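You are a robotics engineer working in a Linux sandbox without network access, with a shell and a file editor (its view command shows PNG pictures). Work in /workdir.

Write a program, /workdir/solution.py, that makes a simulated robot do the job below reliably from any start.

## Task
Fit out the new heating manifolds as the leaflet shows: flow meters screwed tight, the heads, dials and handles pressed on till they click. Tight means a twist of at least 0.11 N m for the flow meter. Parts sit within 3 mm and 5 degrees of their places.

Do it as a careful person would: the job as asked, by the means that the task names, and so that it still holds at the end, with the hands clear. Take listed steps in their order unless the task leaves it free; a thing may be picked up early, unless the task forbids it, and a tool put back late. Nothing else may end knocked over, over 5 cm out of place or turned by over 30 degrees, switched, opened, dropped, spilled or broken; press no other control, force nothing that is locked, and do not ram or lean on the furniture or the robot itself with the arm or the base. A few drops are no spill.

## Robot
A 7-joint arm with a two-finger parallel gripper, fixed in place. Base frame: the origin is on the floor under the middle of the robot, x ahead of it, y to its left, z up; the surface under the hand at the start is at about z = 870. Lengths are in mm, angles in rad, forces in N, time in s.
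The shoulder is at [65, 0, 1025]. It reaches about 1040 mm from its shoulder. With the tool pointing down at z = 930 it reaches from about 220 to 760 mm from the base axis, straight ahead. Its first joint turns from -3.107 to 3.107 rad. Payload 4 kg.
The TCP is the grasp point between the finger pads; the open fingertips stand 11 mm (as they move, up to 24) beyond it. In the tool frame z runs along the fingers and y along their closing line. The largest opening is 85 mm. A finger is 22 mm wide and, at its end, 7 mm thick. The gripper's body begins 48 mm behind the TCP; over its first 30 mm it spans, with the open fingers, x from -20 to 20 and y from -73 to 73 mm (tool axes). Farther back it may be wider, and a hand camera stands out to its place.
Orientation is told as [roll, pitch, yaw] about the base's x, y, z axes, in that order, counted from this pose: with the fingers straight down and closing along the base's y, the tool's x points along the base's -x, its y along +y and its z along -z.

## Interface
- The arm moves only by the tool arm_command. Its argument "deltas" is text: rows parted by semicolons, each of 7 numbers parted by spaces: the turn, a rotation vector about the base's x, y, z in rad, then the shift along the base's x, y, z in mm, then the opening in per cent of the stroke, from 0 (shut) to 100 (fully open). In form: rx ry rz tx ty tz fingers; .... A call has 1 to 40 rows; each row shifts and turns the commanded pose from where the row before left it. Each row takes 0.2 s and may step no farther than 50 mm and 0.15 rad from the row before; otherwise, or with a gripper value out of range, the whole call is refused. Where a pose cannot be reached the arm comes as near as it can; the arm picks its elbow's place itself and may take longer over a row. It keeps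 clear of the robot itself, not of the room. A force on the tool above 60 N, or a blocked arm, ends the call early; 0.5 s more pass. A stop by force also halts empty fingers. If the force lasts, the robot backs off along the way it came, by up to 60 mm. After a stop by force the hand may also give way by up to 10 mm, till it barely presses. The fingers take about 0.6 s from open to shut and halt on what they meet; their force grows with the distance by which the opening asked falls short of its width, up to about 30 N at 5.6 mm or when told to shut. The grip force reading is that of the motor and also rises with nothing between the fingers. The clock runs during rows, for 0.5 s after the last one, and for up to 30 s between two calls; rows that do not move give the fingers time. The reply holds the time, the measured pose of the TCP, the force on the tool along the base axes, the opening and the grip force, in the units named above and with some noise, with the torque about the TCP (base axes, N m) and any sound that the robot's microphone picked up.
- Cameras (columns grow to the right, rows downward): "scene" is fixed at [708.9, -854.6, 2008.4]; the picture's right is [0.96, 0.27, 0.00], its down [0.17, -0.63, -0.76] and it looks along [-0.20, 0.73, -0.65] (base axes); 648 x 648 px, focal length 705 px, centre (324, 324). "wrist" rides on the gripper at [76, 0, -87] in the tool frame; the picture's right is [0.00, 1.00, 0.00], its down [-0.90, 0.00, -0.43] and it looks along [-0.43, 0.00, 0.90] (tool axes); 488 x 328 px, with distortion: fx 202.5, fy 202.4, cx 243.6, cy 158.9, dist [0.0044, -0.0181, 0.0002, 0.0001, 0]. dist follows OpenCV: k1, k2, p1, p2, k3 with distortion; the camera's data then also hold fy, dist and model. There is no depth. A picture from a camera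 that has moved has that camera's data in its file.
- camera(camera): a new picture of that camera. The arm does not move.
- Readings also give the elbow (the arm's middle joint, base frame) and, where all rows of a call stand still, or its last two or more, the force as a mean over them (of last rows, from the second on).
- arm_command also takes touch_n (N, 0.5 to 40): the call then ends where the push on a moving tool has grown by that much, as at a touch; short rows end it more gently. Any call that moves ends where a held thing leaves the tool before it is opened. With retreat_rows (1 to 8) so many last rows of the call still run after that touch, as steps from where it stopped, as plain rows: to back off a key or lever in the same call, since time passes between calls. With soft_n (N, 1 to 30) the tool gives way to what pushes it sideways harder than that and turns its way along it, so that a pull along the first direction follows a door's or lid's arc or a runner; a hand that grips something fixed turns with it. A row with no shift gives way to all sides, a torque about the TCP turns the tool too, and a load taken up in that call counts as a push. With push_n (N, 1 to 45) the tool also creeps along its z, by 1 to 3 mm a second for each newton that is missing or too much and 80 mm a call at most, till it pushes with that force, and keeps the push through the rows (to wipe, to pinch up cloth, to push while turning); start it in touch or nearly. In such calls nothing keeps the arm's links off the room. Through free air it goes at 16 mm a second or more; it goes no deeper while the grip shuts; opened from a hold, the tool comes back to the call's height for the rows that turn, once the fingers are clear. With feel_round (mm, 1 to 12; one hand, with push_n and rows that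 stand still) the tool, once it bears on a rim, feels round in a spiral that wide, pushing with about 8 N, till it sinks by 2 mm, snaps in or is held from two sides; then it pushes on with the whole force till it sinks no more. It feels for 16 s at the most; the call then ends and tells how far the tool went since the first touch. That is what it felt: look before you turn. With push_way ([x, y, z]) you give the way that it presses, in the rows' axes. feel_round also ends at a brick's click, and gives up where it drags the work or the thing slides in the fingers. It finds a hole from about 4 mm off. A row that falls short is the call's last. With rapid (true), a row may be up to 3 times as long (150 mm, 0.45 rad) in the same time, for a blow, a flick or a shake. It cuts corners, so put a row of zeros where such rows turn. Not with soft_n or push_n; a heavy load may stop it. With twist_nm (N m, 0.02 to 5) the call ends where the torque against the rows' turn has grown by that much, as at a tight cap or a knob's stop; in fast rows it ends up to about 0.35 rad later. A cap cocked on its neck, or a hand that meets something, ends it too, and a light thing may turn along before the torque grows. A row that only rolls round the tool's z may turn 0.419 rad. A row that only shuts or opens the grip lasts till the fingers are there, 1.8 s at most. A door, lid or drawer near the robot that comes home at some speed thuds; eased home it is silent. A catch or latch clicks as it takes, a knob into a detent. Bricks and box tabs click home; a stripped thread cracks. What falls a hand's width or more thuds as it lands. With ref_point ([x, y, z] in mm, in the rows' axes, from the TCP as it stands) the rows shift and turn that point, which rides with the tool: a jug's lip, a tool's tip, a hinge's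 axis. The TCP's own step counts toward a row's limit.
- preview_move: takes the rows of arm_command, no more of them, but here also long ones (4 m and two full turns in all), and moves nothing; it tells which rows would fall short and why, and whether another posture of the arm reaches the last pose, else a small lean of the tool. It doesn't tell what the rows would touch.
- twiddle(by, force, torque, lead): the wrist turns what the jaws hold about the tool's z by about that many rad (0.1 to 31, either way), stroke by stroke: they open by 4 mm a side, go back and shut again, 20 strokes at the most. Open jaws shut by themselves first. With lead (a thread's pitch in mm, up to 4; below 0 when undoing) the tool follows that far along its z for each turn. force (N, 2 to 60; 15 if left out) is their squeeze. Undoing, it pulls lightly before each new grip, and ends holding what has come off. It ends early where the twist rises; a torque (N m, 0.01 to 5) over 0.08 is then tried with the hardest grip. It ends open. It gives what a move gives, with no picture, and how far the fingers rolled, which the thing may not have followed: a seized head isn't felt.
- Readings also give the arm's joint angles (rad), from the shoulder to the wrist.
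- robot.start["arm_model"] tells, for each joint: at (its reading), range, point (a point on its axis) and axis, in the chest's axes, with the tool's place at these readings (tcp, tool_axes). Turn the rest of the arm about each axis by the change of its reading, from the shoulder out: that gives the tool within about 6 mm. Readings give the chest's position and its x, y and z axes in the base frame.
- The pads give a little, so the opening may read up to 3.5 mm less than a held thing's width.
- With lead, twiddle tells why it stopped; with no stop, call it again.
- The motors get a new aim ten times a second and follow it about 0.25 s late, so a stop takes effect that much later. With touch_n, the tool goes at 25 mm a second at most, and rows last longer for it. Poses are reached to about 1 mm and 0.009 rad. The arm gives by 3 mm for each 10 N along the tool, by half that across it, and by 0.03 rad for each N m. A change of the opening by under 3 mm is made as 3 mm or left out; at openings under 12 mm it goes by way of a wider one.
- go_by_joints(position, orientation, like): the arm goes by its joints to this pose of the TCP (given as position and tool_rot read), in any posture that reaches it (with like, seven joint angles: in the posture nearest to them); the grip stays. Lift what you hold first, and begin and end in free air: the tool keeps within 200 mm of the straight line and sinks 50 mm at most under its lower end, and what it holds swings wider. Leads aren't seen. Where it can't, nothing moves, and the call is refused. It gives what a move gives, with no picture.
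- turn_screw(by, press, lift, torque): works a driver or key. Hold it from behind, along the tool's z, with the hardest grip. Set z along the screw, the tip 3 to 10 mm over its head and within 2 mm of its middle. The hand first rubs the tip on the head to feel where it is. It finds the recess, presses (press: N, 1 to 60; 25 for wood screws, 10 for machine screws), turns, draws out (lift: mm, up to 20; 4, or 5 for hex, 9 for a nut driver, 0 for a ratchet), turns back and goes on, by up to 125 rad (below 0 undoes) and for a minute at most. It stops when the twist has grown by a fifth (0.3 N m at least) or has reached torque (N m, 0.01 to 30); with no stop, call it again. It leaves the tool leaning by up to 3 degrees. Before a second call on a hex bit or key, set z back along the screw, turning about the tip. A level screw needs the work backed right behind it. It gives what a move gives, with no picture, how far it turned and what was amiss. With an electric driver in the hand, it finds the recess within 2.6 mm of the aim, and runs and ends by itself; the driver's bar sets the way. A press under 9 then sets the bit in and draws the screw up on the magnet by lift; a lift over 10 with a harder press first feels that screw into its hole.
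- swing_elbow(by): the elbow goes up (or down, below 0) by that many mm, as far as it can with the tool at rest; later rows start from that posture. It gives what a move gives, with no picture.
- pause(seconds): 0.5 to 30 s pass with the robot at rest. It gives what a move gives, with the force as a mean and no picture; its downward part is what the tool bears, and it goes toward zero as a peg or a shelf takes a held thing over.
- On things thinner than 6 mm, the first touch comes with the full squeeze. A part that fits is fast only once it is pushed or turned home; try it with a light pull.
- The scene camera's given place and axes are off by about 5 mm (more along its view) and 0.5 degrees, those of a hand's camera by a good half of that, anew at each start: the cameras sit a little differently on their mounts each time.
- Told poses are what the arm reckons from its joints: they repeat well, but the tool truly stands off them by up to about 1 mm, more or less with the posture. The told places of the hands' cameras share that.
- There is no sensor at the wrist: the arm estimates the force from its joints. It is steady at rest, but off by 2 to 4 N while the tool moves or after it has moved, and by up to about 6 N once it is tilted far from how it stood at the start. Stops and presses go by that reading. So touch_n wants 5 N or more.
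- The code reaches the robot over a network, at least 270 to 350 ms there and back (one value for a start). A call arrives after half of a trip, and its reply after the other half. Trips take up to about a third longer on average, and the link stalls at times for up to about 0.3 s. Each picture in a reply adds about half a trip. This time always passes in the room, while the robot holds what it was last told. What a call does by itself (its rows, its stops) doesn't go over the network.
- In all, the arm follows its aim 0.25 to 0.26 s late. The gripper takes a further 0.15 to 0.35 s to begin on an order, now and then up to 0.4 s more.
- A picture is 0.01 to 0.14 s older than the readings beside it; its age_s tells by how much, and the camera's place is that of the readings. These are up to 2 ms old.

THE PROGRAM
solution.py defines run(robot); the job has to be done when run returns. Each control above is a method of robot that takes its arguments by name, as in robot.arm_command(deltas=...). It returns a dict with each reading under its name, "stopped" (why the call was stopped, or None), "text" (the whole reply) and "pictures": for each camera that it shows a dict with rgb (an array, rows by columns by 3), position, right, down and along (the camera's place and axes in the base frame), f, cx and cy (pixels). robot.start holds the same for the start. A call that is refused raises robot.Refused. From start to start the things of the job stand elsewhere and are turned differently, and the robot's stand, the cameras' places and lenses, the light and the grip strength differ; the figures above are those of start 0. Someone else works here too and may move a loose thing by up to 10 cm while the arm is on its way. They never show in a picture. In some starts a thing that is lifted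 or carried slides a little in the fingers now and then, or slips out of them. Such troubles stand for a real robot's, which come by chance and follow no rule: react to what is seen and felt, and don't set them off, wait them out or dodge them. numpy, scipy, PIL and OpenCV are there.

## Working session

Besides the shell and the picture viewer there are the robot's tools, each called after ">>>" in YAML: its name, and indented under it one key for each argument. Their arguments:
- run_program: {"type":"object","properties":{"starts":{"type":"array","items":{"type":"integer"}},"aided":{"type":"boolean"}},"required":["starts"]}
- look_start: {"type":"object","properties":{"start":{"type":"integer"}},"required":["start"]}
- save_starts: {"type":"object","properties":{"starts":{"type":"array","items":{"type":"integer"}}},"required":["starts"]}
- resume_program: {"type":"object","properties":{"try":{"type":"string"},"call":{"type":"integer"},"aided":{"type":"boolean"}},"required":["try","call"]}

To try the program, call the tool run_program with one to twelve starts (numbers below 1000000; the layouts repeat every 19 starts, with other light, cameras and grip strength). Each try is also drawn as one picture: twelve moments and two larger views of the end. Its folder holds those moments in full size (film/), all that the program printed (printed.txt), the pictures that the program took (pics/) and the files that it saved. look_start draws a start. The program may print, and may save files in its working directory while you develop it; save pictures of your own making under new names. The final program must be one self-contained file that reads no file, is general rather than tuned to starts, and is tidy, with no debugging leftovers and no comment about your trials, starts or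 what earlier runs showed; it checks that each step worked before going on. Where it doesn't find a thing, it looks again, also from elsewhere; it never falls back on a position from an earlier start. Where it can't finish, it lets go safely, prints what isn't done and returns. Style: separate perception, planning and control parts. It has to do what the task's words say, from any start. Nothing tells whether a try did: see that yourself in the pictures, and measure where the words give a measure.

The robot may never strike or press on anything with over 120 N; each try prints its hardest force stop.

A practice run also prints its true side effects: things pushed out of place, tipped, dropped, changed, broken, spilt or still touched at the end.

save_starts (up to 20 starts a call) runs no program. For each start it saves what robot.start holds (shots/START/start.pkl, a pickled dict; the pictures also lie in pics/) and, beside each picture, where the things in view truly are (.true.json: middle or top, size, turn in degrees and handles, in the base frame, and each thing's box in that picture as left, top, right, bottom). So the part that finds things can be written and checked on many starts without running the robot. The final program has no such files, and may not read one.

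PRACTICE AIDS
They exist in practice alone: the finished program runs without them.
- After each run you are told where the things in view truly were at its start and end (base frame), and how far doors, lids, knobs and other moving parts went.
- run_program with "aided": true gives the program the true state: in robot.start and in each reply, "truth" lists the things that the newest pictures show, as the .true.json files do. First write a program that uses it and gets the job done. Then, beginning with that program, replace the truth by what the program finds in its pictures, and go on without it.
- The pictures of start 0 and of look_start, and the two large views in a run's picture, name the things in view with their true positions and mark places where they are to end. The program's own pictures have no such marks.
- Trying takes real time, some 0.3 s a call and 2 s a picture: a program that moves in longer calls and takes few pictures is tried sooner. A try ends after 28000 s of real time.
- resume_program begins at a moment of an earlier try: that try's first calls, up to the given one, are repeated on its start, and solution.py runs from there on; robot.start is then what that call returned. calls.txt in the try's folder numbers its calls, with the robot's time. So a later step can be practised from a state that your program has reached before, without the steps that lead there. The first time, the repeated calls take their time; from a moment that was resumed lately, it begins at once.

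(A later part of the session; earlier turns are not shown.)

View /workdir/dev/a.png

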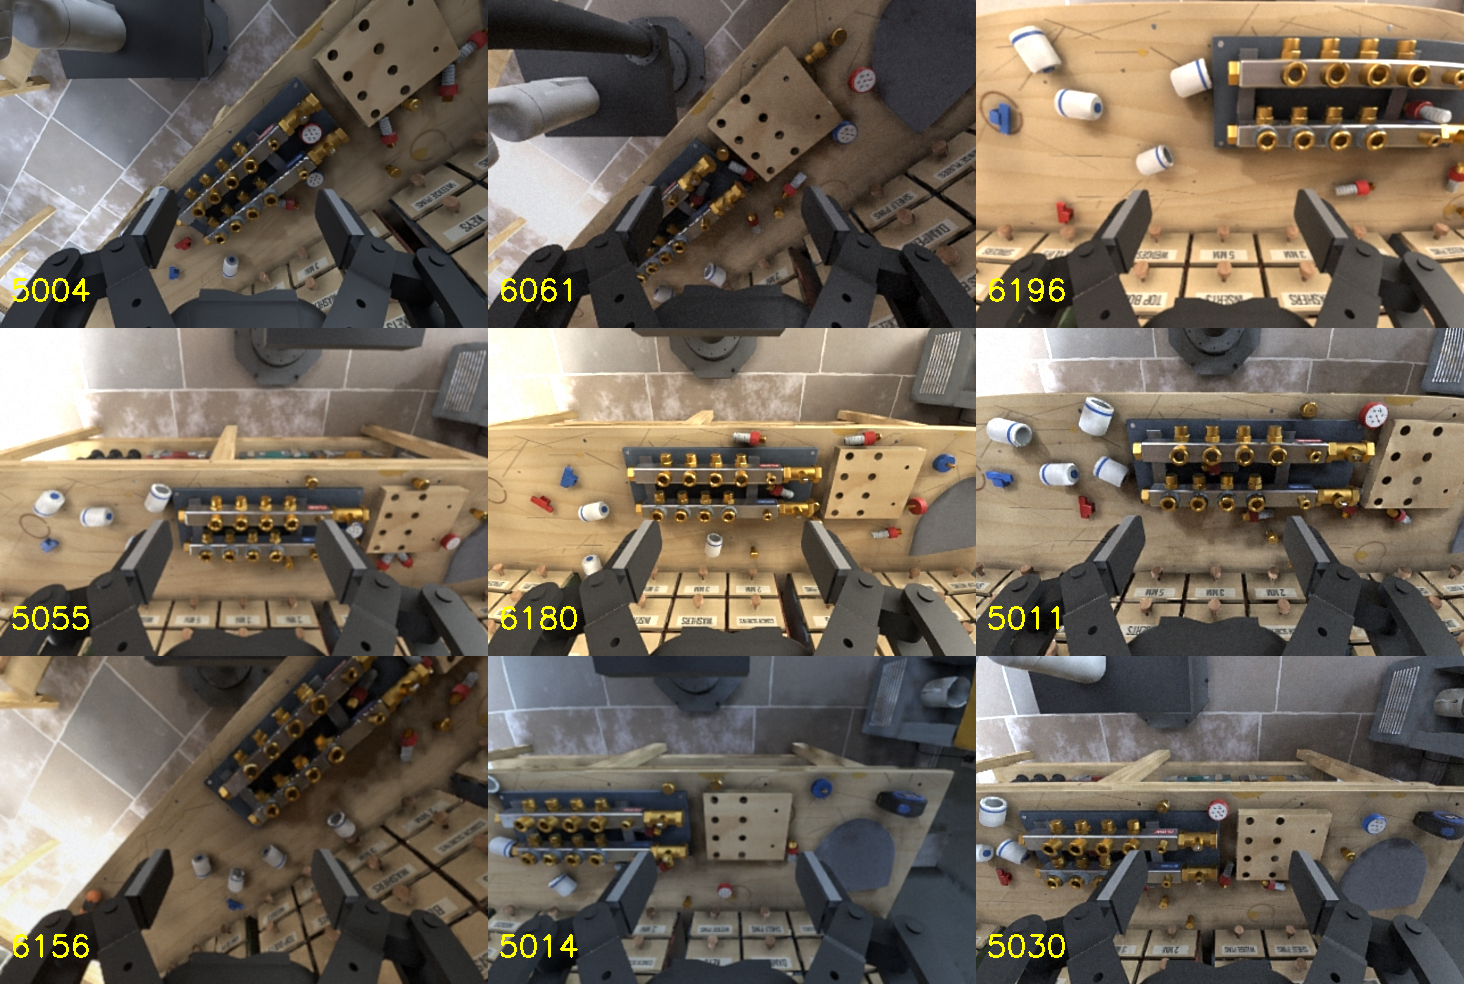

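>>> run_program:
  starts: [5004,6061,6180,5011,6156,5014,5030,6192]

```text
start 5004: the program ran to its end; ended at 2448 s after 872 calls; force stops 0; side effects: none; picture: runs/055_start5004/film.png
truly, at the start (base frame, mm): valve insert middle [342.0, 633.0, 888.0], turned 18.0 degrees; valve insert middle [459.0, 535.0, 888.0], turned 151.0 degrees; valve insert middle [-10.0, 634.0, 888.0], turned -27.0 degrees; valve insert middle [201.0, 624.0, 888.0], turned -94.0 degrees; flow meter middle [163.0, 687.0, 883.0], turned -168.0 degrees; valve head middle [661.0, -88.0, 890.0], turned 169.0 degrees; flow meter middle [434.0, 408.0, 883.0], turned -11.0 degrees; valve head middle [644.0, 273.0, 890.0], turned -10.0 degrees; flow meter middle [257.0, 599.0, 883.0], turned -153.0 degrees; valve head middle [520.0, 25.0, 890.0], turned -43.0 degrees; flow meter middle [97.0, 709.0, 883.0], turned 43.0 degrees; valve head middle [414.0, 112.0, 890.0], turned -34.0 degrees; dial thermometer middle [251.0, 437.0, 898.0], turned 67.0 degrees; wing handle middle [574.0, 149.0, 878.0], turned -52.0 degrees; dial thermometer middle [356.0, 463.0, 886.0], turned 21.0 degrees; wing handle middle [696.0, 102.0, 878.0], turned -10.0 degrees
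truly, at the end (base frame, mm): flow meter middle [408.0, 217.0, 967.0], turned 130.0 degrees; valve head middle [414.0, 330.0, 964.0], turned -93.0 degrees; flow meter middle [302.0, 323.0, 967.0], turned 114.0 degrees; valve head middle [485.0, 259.0, 964.0], turned 56.0 degrees; flow meter middle [373.0, 253.0, 967.0], turned 70.0 degrees; valve head middle [450.0, 294.0, 964.0], turned -89.0 degrees; flow meter middle [337.0, 288.0, 967.0], turned 25.0 degrees; valve head middle [379.0, 365.0, 964.0], turned -135.0 degrees; dial thermometer middle [261.0, 364.0, 946.0], turned -179.0 degrees; wing handle middle [215.0, 410.0, 950.0], turned -45.0 degrees; dial thermometer middle [320.0, 424.0, 946.0], turned 54.0 degrees; wing handle middle [274.0, 470.0, 950.0], turned 135.0 degrees; nickel bars drawer middle [435.0, 761.0, 1063.0], slid to 0.0 (shut 0.0, open 160.0); brass pulls drawer middle [435.0, 761.0, 1145.0], slid to 0.0 (shut 0.0, open 160.0); brackets drawer middle [560.0, 636.0, 1063.0], slid to 0.0 (shut 0.0, open 160.0); dowels drawer middle [560.0, 636.0, 1145.0], slid to 0.0 (shut 0.0, open 160.0)
truly, parts that move: nickel bars drawer slides from 0 (shut) to 160 (open) mm: 0 at the start, 0 to 0 on the way, 0 at the end; brass pulls drawer slides from 0 (shut) to 160 (open) mm: 0 at the start, 0 to 0 on the way, 0 at the end; brackets drawer slides from 0 (shut) to 160 (open) mm: 0 at the start, 0 to 0 on the way, 0 at the end; dowels drawer slides from 0 (shut) to 160 (open) mm: 0 at the start, 0 to 0 on the way, 0 at the end
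All parts are fitted.

start 6061: the program ran to its end; ended at 2851 s after 1088 calls; force stops 0; side effects: none; picture: runs/055_start6061/film.png
truly, at the start (base frame, mm): valve insert middle [292.0, 478.0, 888.0], turned 49.0 degrees; valve insert middle [146.0, 354.0, 888.0], turned -173.0 degrees; valve insert middle [-51.0, 535.0, 888.0], turned -155.0 degrees; valve insert middle [-30.0, 510.0, 881.0], turned 36.0 degrees; flow meter middle [238.0, 302.0, 895.0], turned 149.0 degrees; valve head middle [629.0, -11.0, 890.0], turned 9.0 degrees; flow meter middle [190.0, 396.0, 883.0], turned 149.0 degrees; valve head middle [600.0, 171.0, 890.0], turned 51.0 degrees; flow meter middle [226.0, 505.0, 883.0], turned 142.0 degrees; valve head middle [680.0, 77.0, 890.0], turned 174.0 degrees; flow meter middle [332.0, 425.0, 883.0], turned 19.0 degrees; valve head middle [511.0, 326.0, 890.0], turned -133.0 degrees; dial thermometer middle [11.0, 589.0, 886.0], turned -47.0 degrees; wing handle middle [703.0, -171.0, 878.0], turned 109.0 degrees; dial thermometer middle [102.0, 582.0, 886.0], turned -70.0 degrees; wing handle middle [786.0, 69.0, 878.0], turned -126.0 degrees
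truly, at the end (base frame, mm): flow meter middle [302.0, 182.0, 967.0], turned 49.0 degrees; valve head middle [414.0, 188.0, 964.0], turned -64.0 degrees; flow meter middle [337.0, 146.0, 967.0], turned 96.0 degrees; valve head middle [379.0, 224.0, 963.0], turned -72.0 degrees; flow meter middle [267.0, 217.0, 967.0], turned -61.0 degrees; valve head middle [450.0, 153.0, 964.0], turned 30.0 degrees; flow meter middle [373.0, 111.0, 967.0], turned 171.0 degrees; valve head middle [344.0, 259.0, 964.0], turned -49.0 degrees; dial thermometer middle [226.0, 258.0, 946.0], turned -133.0 degrees; wing handle middle [180.0, 304.0, 950.0], turned -45.0 degrees; dial thermometer middle [285.0, 318.0, 946.0], turned -153.0 degrees; wing handle middle [239.0, 363.0, 950.0], turned 135.0 degrees; beech dowel middle [496.0, 538.0, 1133.0], turned -52.0 degrees; brackets drawer middle [524.0, 530.0, 1063.0], slid to 0.0 (shut 0.0, open 160.0); dowels drawer middle [524.0, 530.0, 1145.0], slid to 0.0 (shut 0.0, open 160.0); nickel bars drawer middle [399.0, 655.0, 1063.0], slid to 0.0 (shut 0.0, open 160.0)
truly, parts that move: brackets drawer slides from 0 (shut) to 160 (open) mm: 0 at the start, 0 to 0 on the way, 0 at the end; dowels drawer slides from 0 (shut) to 160 (open) mm: 0 at the start, 0 to 0 on the way, 0 at the end; nickel bars drawer slides from 0 (shut) to 160 (open) mm: 0 at the start, 0 to 0 on the way, 0 at the end
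All parts are fitted.

start 6180: the program ran to its end; ended at 2435 s after 914 calls; force stops 0; side effects: none; picture: runs/055_start6180/film.png
truly, at the start (base frame, mm): valve insert middle [678.0, 156.0, 888.0], turned 159.0 degrees; valve insert middle [529.0, 288.0, 888.0], turned 153.0 degrees; valve insert middle [711.0, 319.0, 888.0], turned -17.0 degrees; valve insert middle [580.0, 305.0, 888.0], turned -31.0 degrees; flow meter middle [377.0, 365.0, 883.0], turned -79.0 degrees; valve head middle [653.0, 49.0, 890.0], turned 169.0 degrees; flow meter middle [375.0, 133.0, 883.0], turned -93.0 degrees; valve head middle [676.0, -172.0, 890.0], turned 87.0 degrees; flow meter middle [489.0, 205.0, 895.0], turned 64.0 degrees; valve head middle [548.0, -230.0, 890.0], turned -77.0 degrees; flow meter middle [618.0, 496.0, 883.0], turned -70.0 degrees; valve head middle [725.0, -291.0, 890.0], turned -1.0 degrees; dial thermometer middle [533.0, 528.0, 890.0], turned 5.0 degrees; wing handle middle [532.0, -363.0, 878.0], turned 48.0 degrees; dial thermometer middle [429.0, 568.0, 886.0], turned 28.0 degrees; wing handle middle [468.0, -275.0, 878.0], turned -33.0 degrees
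truly, at the end (base frame, mm): flow meter middle [442.0, -35.0, 967.0], turned 95.0 degrees; valve head middle [526.0, 90.0, 964.0], turned 3.0 degrees; flow meter middle [442.0, 15.0, 967.0], turned 165.0 degrees; valve head middle [526.0, -10.0, 964.0], turned -140.0 degrees; flow meter middle [442.0, 65.0, 967.0], turned -85.0 degrees; valve head middle [526.0, 40.0, 964.0], turned -149.0 degrees; flow meter middle [442.0, 115.0, 967.0], turned -63.0 degrees; valve head middle [526.0, -60.0, 964.0], turned 17.0 degrees; dial thermometer middle [442.0, 173.0, 946.0], turned 25.0 degrees; wing handle middle [442.0, 238.0, 950.0], turned -90.0 degrees; dial thermometer middle [526.0, 173.0, 946.0], turned -80.0 degrees; wing handle middle [526.0, 238.0, 950.0], turned -90.0 degrees; brackets drawer middle [846.0, 154.0, 1063.0], slid to 0.0 (shut 0.0, open 160.0); dowels drawer middle [846.0, 154.0, 1145.0], slid to 0.0 (shut 0.0, open 160.0); coach screws drawer middle [846.0, 154.0, 981.0], slid to 0.0 (shut 0.0, open 160.0); blocks drawer middle [846.0, 18.0, 1063.0], slid to 0.0 (shut 0.0, open 160.0)
truly, parts that move: brackets drawer slides from 0 (shut) to 160 (open) mm: 0 at the start, 0 to 0 on the way, 0 at the end; dowels drawer slides from 0 (shut) to 160 (open) mm: 0 at the start, 0 to 0 on the way, 0 at the end; coach screws drawer slides from 0 (shut) to 160 (open) mm: 0 at the start, 0 to 0 on the way, 0 at the end; blocks drawer slides from 0 (shut) to 160 (open) mm: 0 at the start, 0 to 0 on the way, 0 at the end
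All parts are fitted.

start 5011: the program ran to its end; ended at 2122 s after 789 calls; force stops 0; side effects: none; picture: runs/055_start5011/film.png
truly, at the start (base frame, mm): valve insert middle [445.0, 561.0, 888.0], turned -31.0 degrees; valve insert middle [328.0, 171.0, 888.0], turned -149.0 degrees; valve insert middle [667.0, 201.0, 888.0], turned -17.0 degrees; valve insert middle [591.0, 142.0, 888.0], turned 174.0 degrees; flow meter middle [508.0, 297.0, 883.0], turned 165.0 degrees; valve head middle [343.0, -180.0, 890.0], turned 149.0 degrees; flow meter middle [538.0, 108.0, 883.0], turned 10.0 degrees; valve head middle [364.0, -342.0, 890.0], turned 75.0 degrees; flow meter middle [426.0, 28.0, 895.0], turned 87.0 degrees; valve head middle [440.0, -173.0, 890.0], turned -30.0 degrees; flow meter middle [539.0, 409.0, 883.0], turned 63.0 degrees; valve head middle [444.0, -272.0, 890.0], turned -89.0 degrees; dial thermometer middle [336.0, 277.0, 886.0], turned -112.0 degrees; wing handle middle [525.0, -253.0, 878.0], turned -10.0 degrees; dial thermometer middle [367.0, 590.0, 886.0], turned 109.0 degrees; wing handle middle [459.0, -414.0, 878.0], turned -97.0 degrees
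truly, at the end (base frame, mm): flow meter middle [392.0, 65.0, 967.0], turned -11.0 degrees; valve head middle [476.0, 40.0, 964.0], turned -160.0 degrees; flow meter middle [392.0, 115.0, 967.0], turned 31.0 degrees; valve head middle [476.0, -60.0, 964.0], turned 102.0 degrees; flow meter middle [392.0, -35.0, 967.0], turned 51.0 degrees; valve head middle [476.0, 90.0, 964.0], turned 126.0 degrees; flow meter middle [392.0, 15.0, 967.0], turned -64.0 degrees; valve head middle [476.0, -10.0, 964.0], turned -47.0 degrees; dial thermometer middle [392.0, 173.0, 946.0], turned -177.0 degrees; wing handle middle [392.0, 238.0, 950.0], turned 90.0 degrees; dial thermometer middle [476.0, 173.0, 946.0], turned 144.0 degrees; wing handle middle [476.0, 238.0, 950.0], turned -90.0 degrees; brackets drawer middle [796.0, 154.0, 1063.0], slid to 0.0 (shut 0.0, open 160.0); dowels drawer middle [796.0, 154.0, 1145.0], slid to 0.0 (shut 0.0, open 160.0); coach screws drawer middle [796.0, 154.0, 981.0], slid to 0.0 (shut 0.0, open 160.0); beech dowel middle [813.0, 125.0, 1133.0], turned -77.0 degrees
truly, parts that move: brackets drawer slides from 0 (shut) to 160 (open) mm: 0 at the start, 0 to 0 on the way, 0 at the end; dowels drawer slides from 0 (shut) to 160 (open) mm: 0 at the start, 0 to 0 on the way, 0 at the end; coach screws drawer slides from 0 (shut) to 160 (open) mm: 0 at the start, 0 to 0 on the way, 0 at the end
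All parts are fitted.

start 6156: the program ran to its end; ended at 2621 s after 1002 calls; force stops 0; side effects: none; picture: runs/055_start6156/film.png
truly, at the start (base frame, mm): valve insert middle [292.0, 478.0, 888.0], turned 49.0 degrees; valve insert middle [146.0, 354.0, 888.0], turned -173.0 degrees; valve insert middle [-51.0, 535.0, 888.0], turned -155.0 degrees; valve insert middle [-30.0, 510.0, 881.0], turned 36.0 degrees; flow meter middle [238.0, 302.0, 895.0], turned 149.0 degrees; valve head middle [629.0, -11.0, 890.0], turned 9.0 degrees; flow meter middle [190.0, 396.0, 883.0], turned 149.0 degrees; valve head middle [600.0, 171.0, 890.0], turned 51.0 degrees; flow meter middle [226.0, 505.0, 883.0], turned 142.0 degrees; valve head middle [680.0, 77.0, 890.0], turned 174.0 degrees; flow meter middle [332.0, 425.0, 883.0], turned 19.0 degrees; valve head middle [511.0, 326.0, 890.0], turned -133.0 degrees; dial thermometer middle [11.0, 589.0, 886.0], turned -47.0 degrees; dial thermometer middle [102.0, 582.0, 886.0], turned -70.0 degrees; wing handle middle [786.0, 69.0, 878.0], turned -126.0 degrees; biscuits drawer middle [621.0, 434.0, 1145.0], slid to 0.0 (shut 0.0, open 160.0)
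truly, at the end (base frame, mm): flow meter middle [267.0, 217.0, 967.0], turned -112.0 degrees; valve head middle [450.0, 153.0, 964.0], turned -53.0 degrees; flow meter middle [373.0, 111.0, 967.0], turned -8.0 degrees; valve head middle [344.0, 259.0, 964.0], turned 165.0 degrees; flow meter middle [337.0, 146.0, 967.0], turned 130.0 degrees; valve head middle [379.0, 223.0, 964.0], turned 124.0 degrees; flow meter middle [302.0, 182.0, 967.0], turned 138.0 degrees; valve head middle [415.0, 188.0, 964.0], turned 44.0 degrees; dial thermometer middle [225.0, 258.0, 946.0], turned 40.0 degrees; wing handle middle [180.0, 304.0, 950.0], turned 135.0 degrees; dial thermometer middle [285.0, 318.0, 946.0], turned -34.0 degrees; wing handle middle [239.0, 363.0, 950.0], turned 135.0 degrees; nickel bars drawer middle [399.0, 655.0, 1063.0], slid to 0.0 (shut 0.0, open 160.0); brass pulls drawer middle [399.0, 655.0, 1145.0], slid to 0.0 (shut 0.0, open 160.0); brackets drawer middle [524.0, 530.0, 1063.0], slid to 0.0 (shut 0.0, open 160.0); dowels drawer middle [524.0, 530.0, 1145.0], slid to 0.0 (shut 0.0, open 160.0)
truly, parts that move: biscuits drawer slides from 0 (shut) to 160 (open) mm: 0 at the start, 0 to 0 on the way, 0 at the end; blocks drawer slides from 0 (shut) to 160 (open) mm: 0 at the start, 0 to 0 on the way, 0 at the end; washers drawer slides from 0 (shut) to 160 (open) mm: 0 at the start, 0 to 0 on the way, 0 at the end; coach screws drawer slides from 0 (shut) to 160 (open) mm: 0 at the start, 0 to 0 on the way, 0 at the end; nickel bars drawer slides from 0 (shut) to 160 (open) mm: 0 at the start, 0 to 0 on the way, 0 at the end; brackets drawer slides from 0 (shut) to 160 (open) mm: 0 at the start, 0 to 0 on the way, 0 at the end; mending drawer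 slides from 0 (shut) to 160 (open) mm: 0 at the start, 0 to 0 on the way, 0 at the end; keys drawer slides from 0 (shut) to 160 (open) mm: -0 at the start, -0 to -0 on the way, -0 at the end
All parts are fitted.

start 5014: the program ran to its end; ended at 2537 s after 952 calls; force stops 0; side effects: none; picture: runs/055_start5014/film.png
truly, at the start (base frame, mm): valve insert middle [667.0, -49.0, 888.0], turned -31.0 degrees; valve insert middle [384.0, 49.0, 888.0], turned -124.0 degrees; valve insert middle [376.0, 145.0, 888.0], turned -126.0 degrees; valve insert middle [712.0, 55.0, 888.0], turned -145.0 degrees; flow meter middle [478.0, -12.0, 895.0], turned -101.0 degrees; valve head middle [384.0, -356.0, 890.0], turned 115.0 degrees; flow meter middle [601.0, -85.0, 883.0], turned -99.0 degrees; valve head middle [650.0, -264.0, 890.0], turned -147.0 degrees; flow meter middle [595.0, 2.0, 883.0], turned -54.0 degrees; valve head middle [487.0, -565.0, 890.0], turned -12.0 degrees; flow meter middle [548.0, 322.0, 883.0], turned 7.0 degrees; valve head middle [531.0, -371.0, 890.0], turned 72.0 degrees; dial thermometer middle [663.0, 158.0, 886.0], turned -150.0 degrees; wing handle middle [583.0, -525.0, 878.0], turned 58.0 degrees; dial thermometer middle [390.0, 364.0, 886.0], turned -97.0 degrees; wing handle middle [422.0, -494.0, 878.0], turned 174.0 degrees
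truly, at the end (base frame, mm): flow meter middle [442.0, -235.0, 967.0], turned -154.0 degrees; valve head middle [526.0, -110.0, 964.0], turned 59.0 degrees; flow meter middle [442.0, -135.0, 967.0], turned 6.0 degrees; valve head middle [526.0, -261.0, 964.0], turned 37.0 degrees; flow meter middle [442.0, -85.0, 967.0], turned -87.0 degrees; valve head middle [526.0, -210.0, 964.0], turned -130.0 degrees; flow meter middle [442.0, -185.0, 967.0], turned 42.0 degrees; valve head middle [526.0, -160.0, 964.0], turned -3.0 degrees; dial thermometer middle [442.0, -27.0, 946.0], turned -160.0 degrees; wing handle middle [442.0, 38.0, 950.0], turned 90.0 degrees; dial thermometer middle [526.0, -27.0, 946.0], turned -57.0 degrees; wing handle middle [526.0, 38.0, 950.0], turned 90.0 degrees; brackets drawer middle [846.0, -46.0, 1063.0], slid to 0.0 (shut 0.0, open 160.0); dowels drawer middle [846.0, -46.0, 1145.0], slid to 0.0 (shut 0.0, open 160.0); coach screws drawer middle [846.0, -46.0, 981.0], slid to 0.0 (shut 0.0, open 160.0); jointing biscuit middle [842.0, -182.0, 1130.0], turned -99.0 degrees
truly, parts that move: brackets drawer slides from 0 (shut) to 160 (open) mm: 0 at the start, 0 to 0 on the way, 0 at the end; dowels drawer slides from 0 (shut) to 160 (open) mm: 0 at the start, 0 to 0 on the way, 0 at the end; coach screws drawer slides from 0 (shut) to 160 (open) mm: 0 at the start, 0 to 0 on the way, 0 at the end
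All parts are fitted.

start 5030: the program ran to its end; ended at 2460 s after 932 calls; force stops 0; side effects: none; picture: runs/055_start5030/film.png
truly, at the start (base frame, mm): valve insert middle [445.0, 561.0, 888.0], turned -31.0 degrees; valve insert middle [328.0, 171.0, 888.0], turned -149.0 degrees; valve insert middle [667.0, 201.0, 888.0], turned -17.0 degrees; valve insert middle [591.0, 142.0, 888.0], turned 174.0 degrees; flow meter middle [508.0, 297.0, 883.0], turned 165.0 degrees; valve head middle [343.0, -180.0, 890.0], turned 149.0 degrees; flow meter middle [538.0, 108.0, 883.0], turned 10.0 degrees; valve head middle [364.0, -342.0, 890.0], turned 75.0 degrees; flow meter middle [426.0, 28.0, 895.0], turned 87.0 degrees; valve head middle [440.0, -173.0, 890.0], turned -30.0 degrees; flow meter middle [539.0, 409.0, 883.0], turned 63.0 degrees; valve head middle [444.0, -272.0, 890.0], turned -89.0 degrees; dial thermometer middle [336.0, 277.0, 886.0], turned -112.0 degrees; wing handle middle [525.0, -253.0, 878.0], turned -10.0 degrees; dial thermometer middle [367.0, 590.0, 886.0], turned 109.0 degrees; wing handle middle [459.0, -414.0, 878.0], turned -97.0 degrees
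truly, at the end (base frame, mm): flow meter middle [392.0, 65.0, 967.0], turned 54.0 degrees; valve head middle [476.0, 90.0, 964.0], turned 49.0 degrees; flow meter middle [392.0, 115.0, 967.0], turned -102.0 degrees; valve head middle [476.0, -60.0, 964.0], turned 139.0 degrees; flow meter middle [392.0, -35.0, 967.0], turned 149.0 degrees; valve head middle [476.0, 40.0, 964.0], turned 28.0 degrees; flow meter middle [392.0, 15.0, 967.0], turned -87.0 degrees; valve head middle [476.0, -10.0, 964.0], turned 16.0 degrees; dial thermometer middle [392.0, 173.0, 946.0], turned 169.0 degrees; wing handle middle [392.0, 238.0, 950.0], turned 90.0 degrees; dial thermometer middle [476.0, 173.0, 946.0], turned -63.0 degrees; wing handle middle [476.0, 238.0, 950.0], turned 90.0 degrees; nickel bars drawer middle [796.0, 331.0, 1063.0], slid to 0.0 (shut 0.0, open 160.0); brass pulls drawer middle [796.0, 331.0, 1145.0], slid to 0.0 (shut 0.0, open 160.0); brackets drawer middle [796.0, 154.0, 1063.0], slid to 0.0 (shut 0.0, open 160.0); dowels drawer middle [796.0, 154.0, 1145.0], slid to 0.0 (shut 0.0, open 160.0)
truly, parts that move: nickel bars drawer slides from 0 (shut) to 160 (open) mm: 0 at the start, 0 to 0 on the way, 0 at the end; brass pulls drawer slides from 0 (shut) to 160 (open) mm: 0 at the start, 0 to 0 on the way, 0 at the end; brackets drawer slides from 0 (shut) to 160 (open) mm: 0 at the start, 0 to 0 on the way, 0 at the end; dowels drawer slides from 0 (shut) to 160 (open) mm: 0 at the start, 0 to 0 on the way, 0 at the end
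All parts are fitted.

start 6192: the program ran to its end; ended at 2433 s after 895 calls; force stops 0; side effects: none; picture: runs/055_start6192/film.png
truly, at the start (base frame, mm): valve insert middle [667.0, -48.0, 888.0], turned -31.0 degrees; valve insert middle [384.0, 49.0, 888.0], turned -124.0 degrees; valve insert middle [376.0, 145.0, 888.0], turned -126.0 degrees; valve insert middle [712.0, 55.0, 888.0], turned -145.0 degrees; flow meter middle [478.0, -12.0, 895.0], turned -101.0 degrees; valve head middle [384.0, -355.0, 890.0], turned 115.0 degrees; flow meter middle [601.0, -85.0, 883.0], turned -99.0 degrees; valve head middle [650.0, -264.0, 890.0], turned -147.0 degrees; flow meter middle [595.0, 2.0, 883.0], turned -54.0 degrees; valve head middle [488.0, -565.0, 890.0], turned -12.0 degrees; flow meter middle [548.0, 322.0, 883.0], turned 7.0 degrees; valve head middle [531.0, -371.0, 890.0], turned 72.0 degrees; dial thermometer middle [663.0, 158.0, 886.0], turned -150.0 degrees; wing handle middle [583.0, -525.0, 878.0], turned 58.0 degrees; dial thermometer middle [390.0, 364.0, 886.0], turned -97.0 degrees; wing handle middle [422.0, -494.0, 878.0], turned 174.0 degrees
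truly, at the end (base frame, mm): flow meter middle [442.0, -235.0, 967.0], turned -9.0 degrees; valve head middle [526.0, -110.0, 964.0], turned 100.0 degrees; flow meter middle [442.0, -135.0, 967.0], turned 17.0 degrees; valve head middle [526.0, -210.0, 964.0], turned 133.0 degrees; flow meter middle [442.0, -85.0, 967.0], turned 12.0 degrees; valve head middle [526.0, -260.0, 964.0], turned 24.0 degrees; flow meter middle [442.0, -185.0, 967.0], turned 172.0 degrees; valve head middle [526.0, -160.0, 964.0], turned -65.0 degrees; dial thermometer middle [442.0, -27.0, 946.0], turned 137.0 degrees; wing handle middle [442.0, 38.0, 950.0], turned -90.0 degrees; dial thermometer middle [526.0, -27.0, 946.0], turned 154.0 degrees; wing handle middle [526.0, 38.0, 950.0], turned -90.0 degrees; beech dowel middle [831.0, -71.0, 1133.0], turned -94.0 degrees; brackets drawer middle [846.0, -46.0, 1063.0], slid to 0.0 (shut 0.0, open 160.0); dowels drawer middle [846.0, -46.0, 1145.0], slid to 0.0 (shut 0.0, open 160.0); coach screws drawer middle [846.0, -46.0, 981.0], slid to 0.0 (shut 0.0, open 160.0)
truly, parts that move: brackets drawer slides from 0 (shut) to 160 (open) mm: 0 at the start, 0 to 0 on the way, 0 at the end; dowels drawer slides from 0 (shut) to 160 (open) mm: 0 at the start, 0 to 0 on the way, 0 at the end; coach screws drawer slides from 0 (shut) to 160 (open) mm: 0 at the start, 0 to 0 on the way, 0 at the end
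All parts are fitted.
```

```bash
cd /workdir; for d in runs/055_start*; do echo $d slips $(grep -c "slipped out" $d/trace.txt); grep -h "TROUBLE\|LOST\|SEARCH\|NONE\|SHOVE\|SHORT\|TRAWL\|CRASH\|THUMB\|False" $d/trace.txt | grep -v "slipped out\|not where it was" | cut -c1-130 | head -8; done; grep -h "setup" runs/055_start*/trace.txt | cut -c1-200
```

```text
runs/055_start5004 slips 1
245 590s   TROUBLE in advance Miss the valve insert did not go on at [44, -246, 134] ['fit']
253 606s TRAWL 3
runs/055_start5011 slips 0
138 317s   TROUBLE in advance Trouble the flow meter is hard to get at; others go first at [-9, -117, 136] []
148 345s   SHOVE None 0.0s
717 1970s   THUMB
runs/055_start5014 slips 1
621 1606s   TROUBLE in advance Trouble the flow meter has twisted in the fingers at [-42, -159, 146] ['carry', 'check_hold']
runs/055_start5030 slips 2
118 269s   TROUBLE in advance Trouble the flow meter is hard to get at; others go first at [-40, -122, 133] []
149 349s   SHOVE None 0.0s
651 1665s   TROUBLE in advance Trouble the flow meter has twisted in the fingers at [-42, -158, 145] ['carry', 'check_hold']
runs/055_start6061 slips 4
187 467s   TROUBLE in advance Trouble the valve insert could not be lifted at [160, 210, 58] ['take']
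199 491s   TROUBLE in advance Trouble the valve insert could not be lifted at [163, 205, 55] ['take']
203 499s   TROUBLE in advance Trouble the valve insert is hard to get at; others go first at [135, -59, 125] []
runs/055_start6156 slips 4
runs/055_start6180 slips 0
158 388s   seat 2 False 
runs/055_start6192 slips 0
46 116s setup 14s [-130.4 -100. ] clutter [[-91, 569]] 682 missing [] 16 
50 116s setup 16s [-132.7 -100.6] clutter [[-99, 571]] 662 missing [] 16 
49 117s setup 16s [-132.6 -100. ] clutter [[175, 533], [-95, 569]] 688 missing [] 16 
50 115s setup 12s [-130.5 -100. ] clutter [[-95, 568]] 684 missing [] 16 
46 112s setup 17s [-130.4 -100. ] clutter [[-94, 570]] 659 missing [] 16 
47 113s setup 17s [-131.7 -100. ] clutter [[-98, 576]] 628 missing [] 16 
47 115s setup 16s [-130.5 -100. ] clutter [[-97, 573]] 678 missing [] 16 
50 120s setup 16s [-130.5 -100. ] clutter [[-96, 569]] 686 missing [] 16 
```

```bash
cd /workdir; grep -B7 -A8 "twisted" runs/055_start5014/trace.txt | cut -c1-150; echo; grep -B4 -A3 "twisted" runs/055_start5030/trace.txt | cut -c1-150; echo;  grep -B5 -A10 "seat 2 False" runs/055_start6180/trace.txt | cut -c1-150; echo; awk '$1>165 && $1<260' runs/055_start6061/trace.txt | cut -c1-150; echo; grep -h "twisted" runs/0[2-5]*/trace.txt | grep -o "the [a-z]* [a-z]* has twisted.*at \[.*\] \[" | sort | cut -c1-90
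```

```text
578 1512s   lowered 0.1 
587 1525s plan meter[172,52,14] t98 m0.93  c8.1 w27/43 sl60 lean38 -> hole0 [64, 227] 0.5s
596 1545s   caught  w26.2
601 1558s   inhand same 
603 1565s   lowered -0.1 
609 1575s plan meter[63,226,37] t0 m0.83  c0.2 w27/43 sl0 lean0 -> fit0 [-42, -158] 0.3s
617 1594s   caught  w27.0
621 1606s   TROUBLE in advance Trouble the flow meter has twisted in the fingers at [-42, -159, 146] ['carry', 'check_hold']
621 1606s   PUT ASIDE
621 1606s   REPLAN flat [177, 60, 2]
628 1626s   lowered 26.2 
636 1639s plan meter[178,58,24] t0 m0.96  c0.2 w27/43 sl0 lean0 -> fit0 [-42, -158] 0.3s
646 1664s   caught  w27.0
652 1682s   inhand same 
654 1688s   lowered 4.3 
661 1796s   screw_in True -0.0  3.56

629 1610s   inhand same 
631 1616s   lowered -0.7 
637 1625s plan meter[63,226,37] t0 m0.91  c0.2 w27/43 sl0 lean0 -> fit0 [-42, -158] 0.3s
646 1645s   caught  w26.9
651 1665s   TROUBLE in advance Trouble the flow meter has twisted in the fingers at [-42, -158, 145] ['carry', 'check_hold']
651 1665s   PUT ASIDE
651 1665s   REPLAN flat [180, 60, 1]
658 1686s   lowered 25.7 

132 321s   lowered -0.8 
135 325s   seat 1 True 
137 329s plan insert[226,146,20] t0 m0.95  c4.5 w22/38 sl30 lean30 -> fit0 [42, -183] 0.3s
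148 356s   caught  w22.5
155 384s   lowered 0.2 
158 388s   seat 2 False 
164 400s plan insert[42,-185,81] t4 m0.82  c2.0 w22/38 sl0 lean4 -> fit0 [42, -183] 0.6s
171 416s   caught  w22.5
179 439s   lowered 19.1 
180 445s   FELT : it sank and bears again, or is h 
183 449s   seat 2 True 
186 455s plan insert[193,-16,20] t0 m0.95  c2.7 w22/38 sl15 lean15 -> fit0 [42, -233] 0.9s
196 480s   caught  w22.0
202 498s   lowered 13.8 
203 501s   FELT : it sank and bears again, or is h 
206 505s   seat 3 True 

171 426s   lowered 1.4 
179 443s plan insert[176,256,11] t79 m0.72  c4.9 w22/38 sl30 lean49 -> fit0 [42, -233] 0.4s
187 467s   NOADJUST
187 467s   TROUBLE in advance Trouble the valve insert could not be lifted at [160, 210, 58] ['take']
194 480s plan insert[177,256,11] t79 m0.73  c5.2 w22/38 sl30 lean49 -> fit0 [42, -233] 0.3s
199 491s   NOADJUST
199 491s   TROUBLE in advance Trouble the valve insert could not be lifted at [163, 205, 55] ['take']
203 499s plan insert[170,-75,11] t79 m0.84  ROUGH0.5 c30.8 w36/53 sl92 lean13 -> flat92 [84, -365] 1.9s
203 499s   TROUBLE in advance Trouble the valve insert is hard to get at; others go first at [135, -59, 125] []
207 505s plan insert[170,-75,11] t79 m0.84  c11.5 w22/38 sl90 lean11 -> flat79 [155, -41] 0.5s
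212 516s   TROUBLE in advance Trouble the valve insert is not where it was at [160, -74, 73] ['take']
218 526s plan insert[177,256,10] t90 m0.75  c11.2 w22/38 sl60 lean30 -> flat0 [0, -380] 0.6s
227 547s   caught  w22.8
234 570s   lowered 0.9 
243 587s plan insert[0,-381,19] t0 m0.83  c1.1 w22/38 sl0 lean0 -> fit0 [42, -233] 0.8s
251 604s   caught  w22.0
252 606s   TROUBLE in advance Slip the part slipped out of the fingers at [-1, -381, 72] ['take', 'grasp']
257 614s   ROUND valve insert  insert[1,-380,19] t0 m0.90
259 616s plan insert[1,-381,19] t0 m0.93  c1.1 w22/38 sl0 lean0 -> fit0 [42, -233] 0.8s

the flow meter has twisted in the fingers at [-42, -158, 145] [
the flow meter has twisted in the fingers at [-42, -159, 146] [
the flow meter has twisted in the fingers at [-42, -209, 145] [
the flow meter has twisted in the fingers at [-42, -58, 145] [
the flow meter has twisted in the fingers at [-43, -158, 146] [
the valve insert has twisted in the fingers at [179, -26, 58] [
the valve insert has twisted in the fingers at [41, -233, 137] [
```

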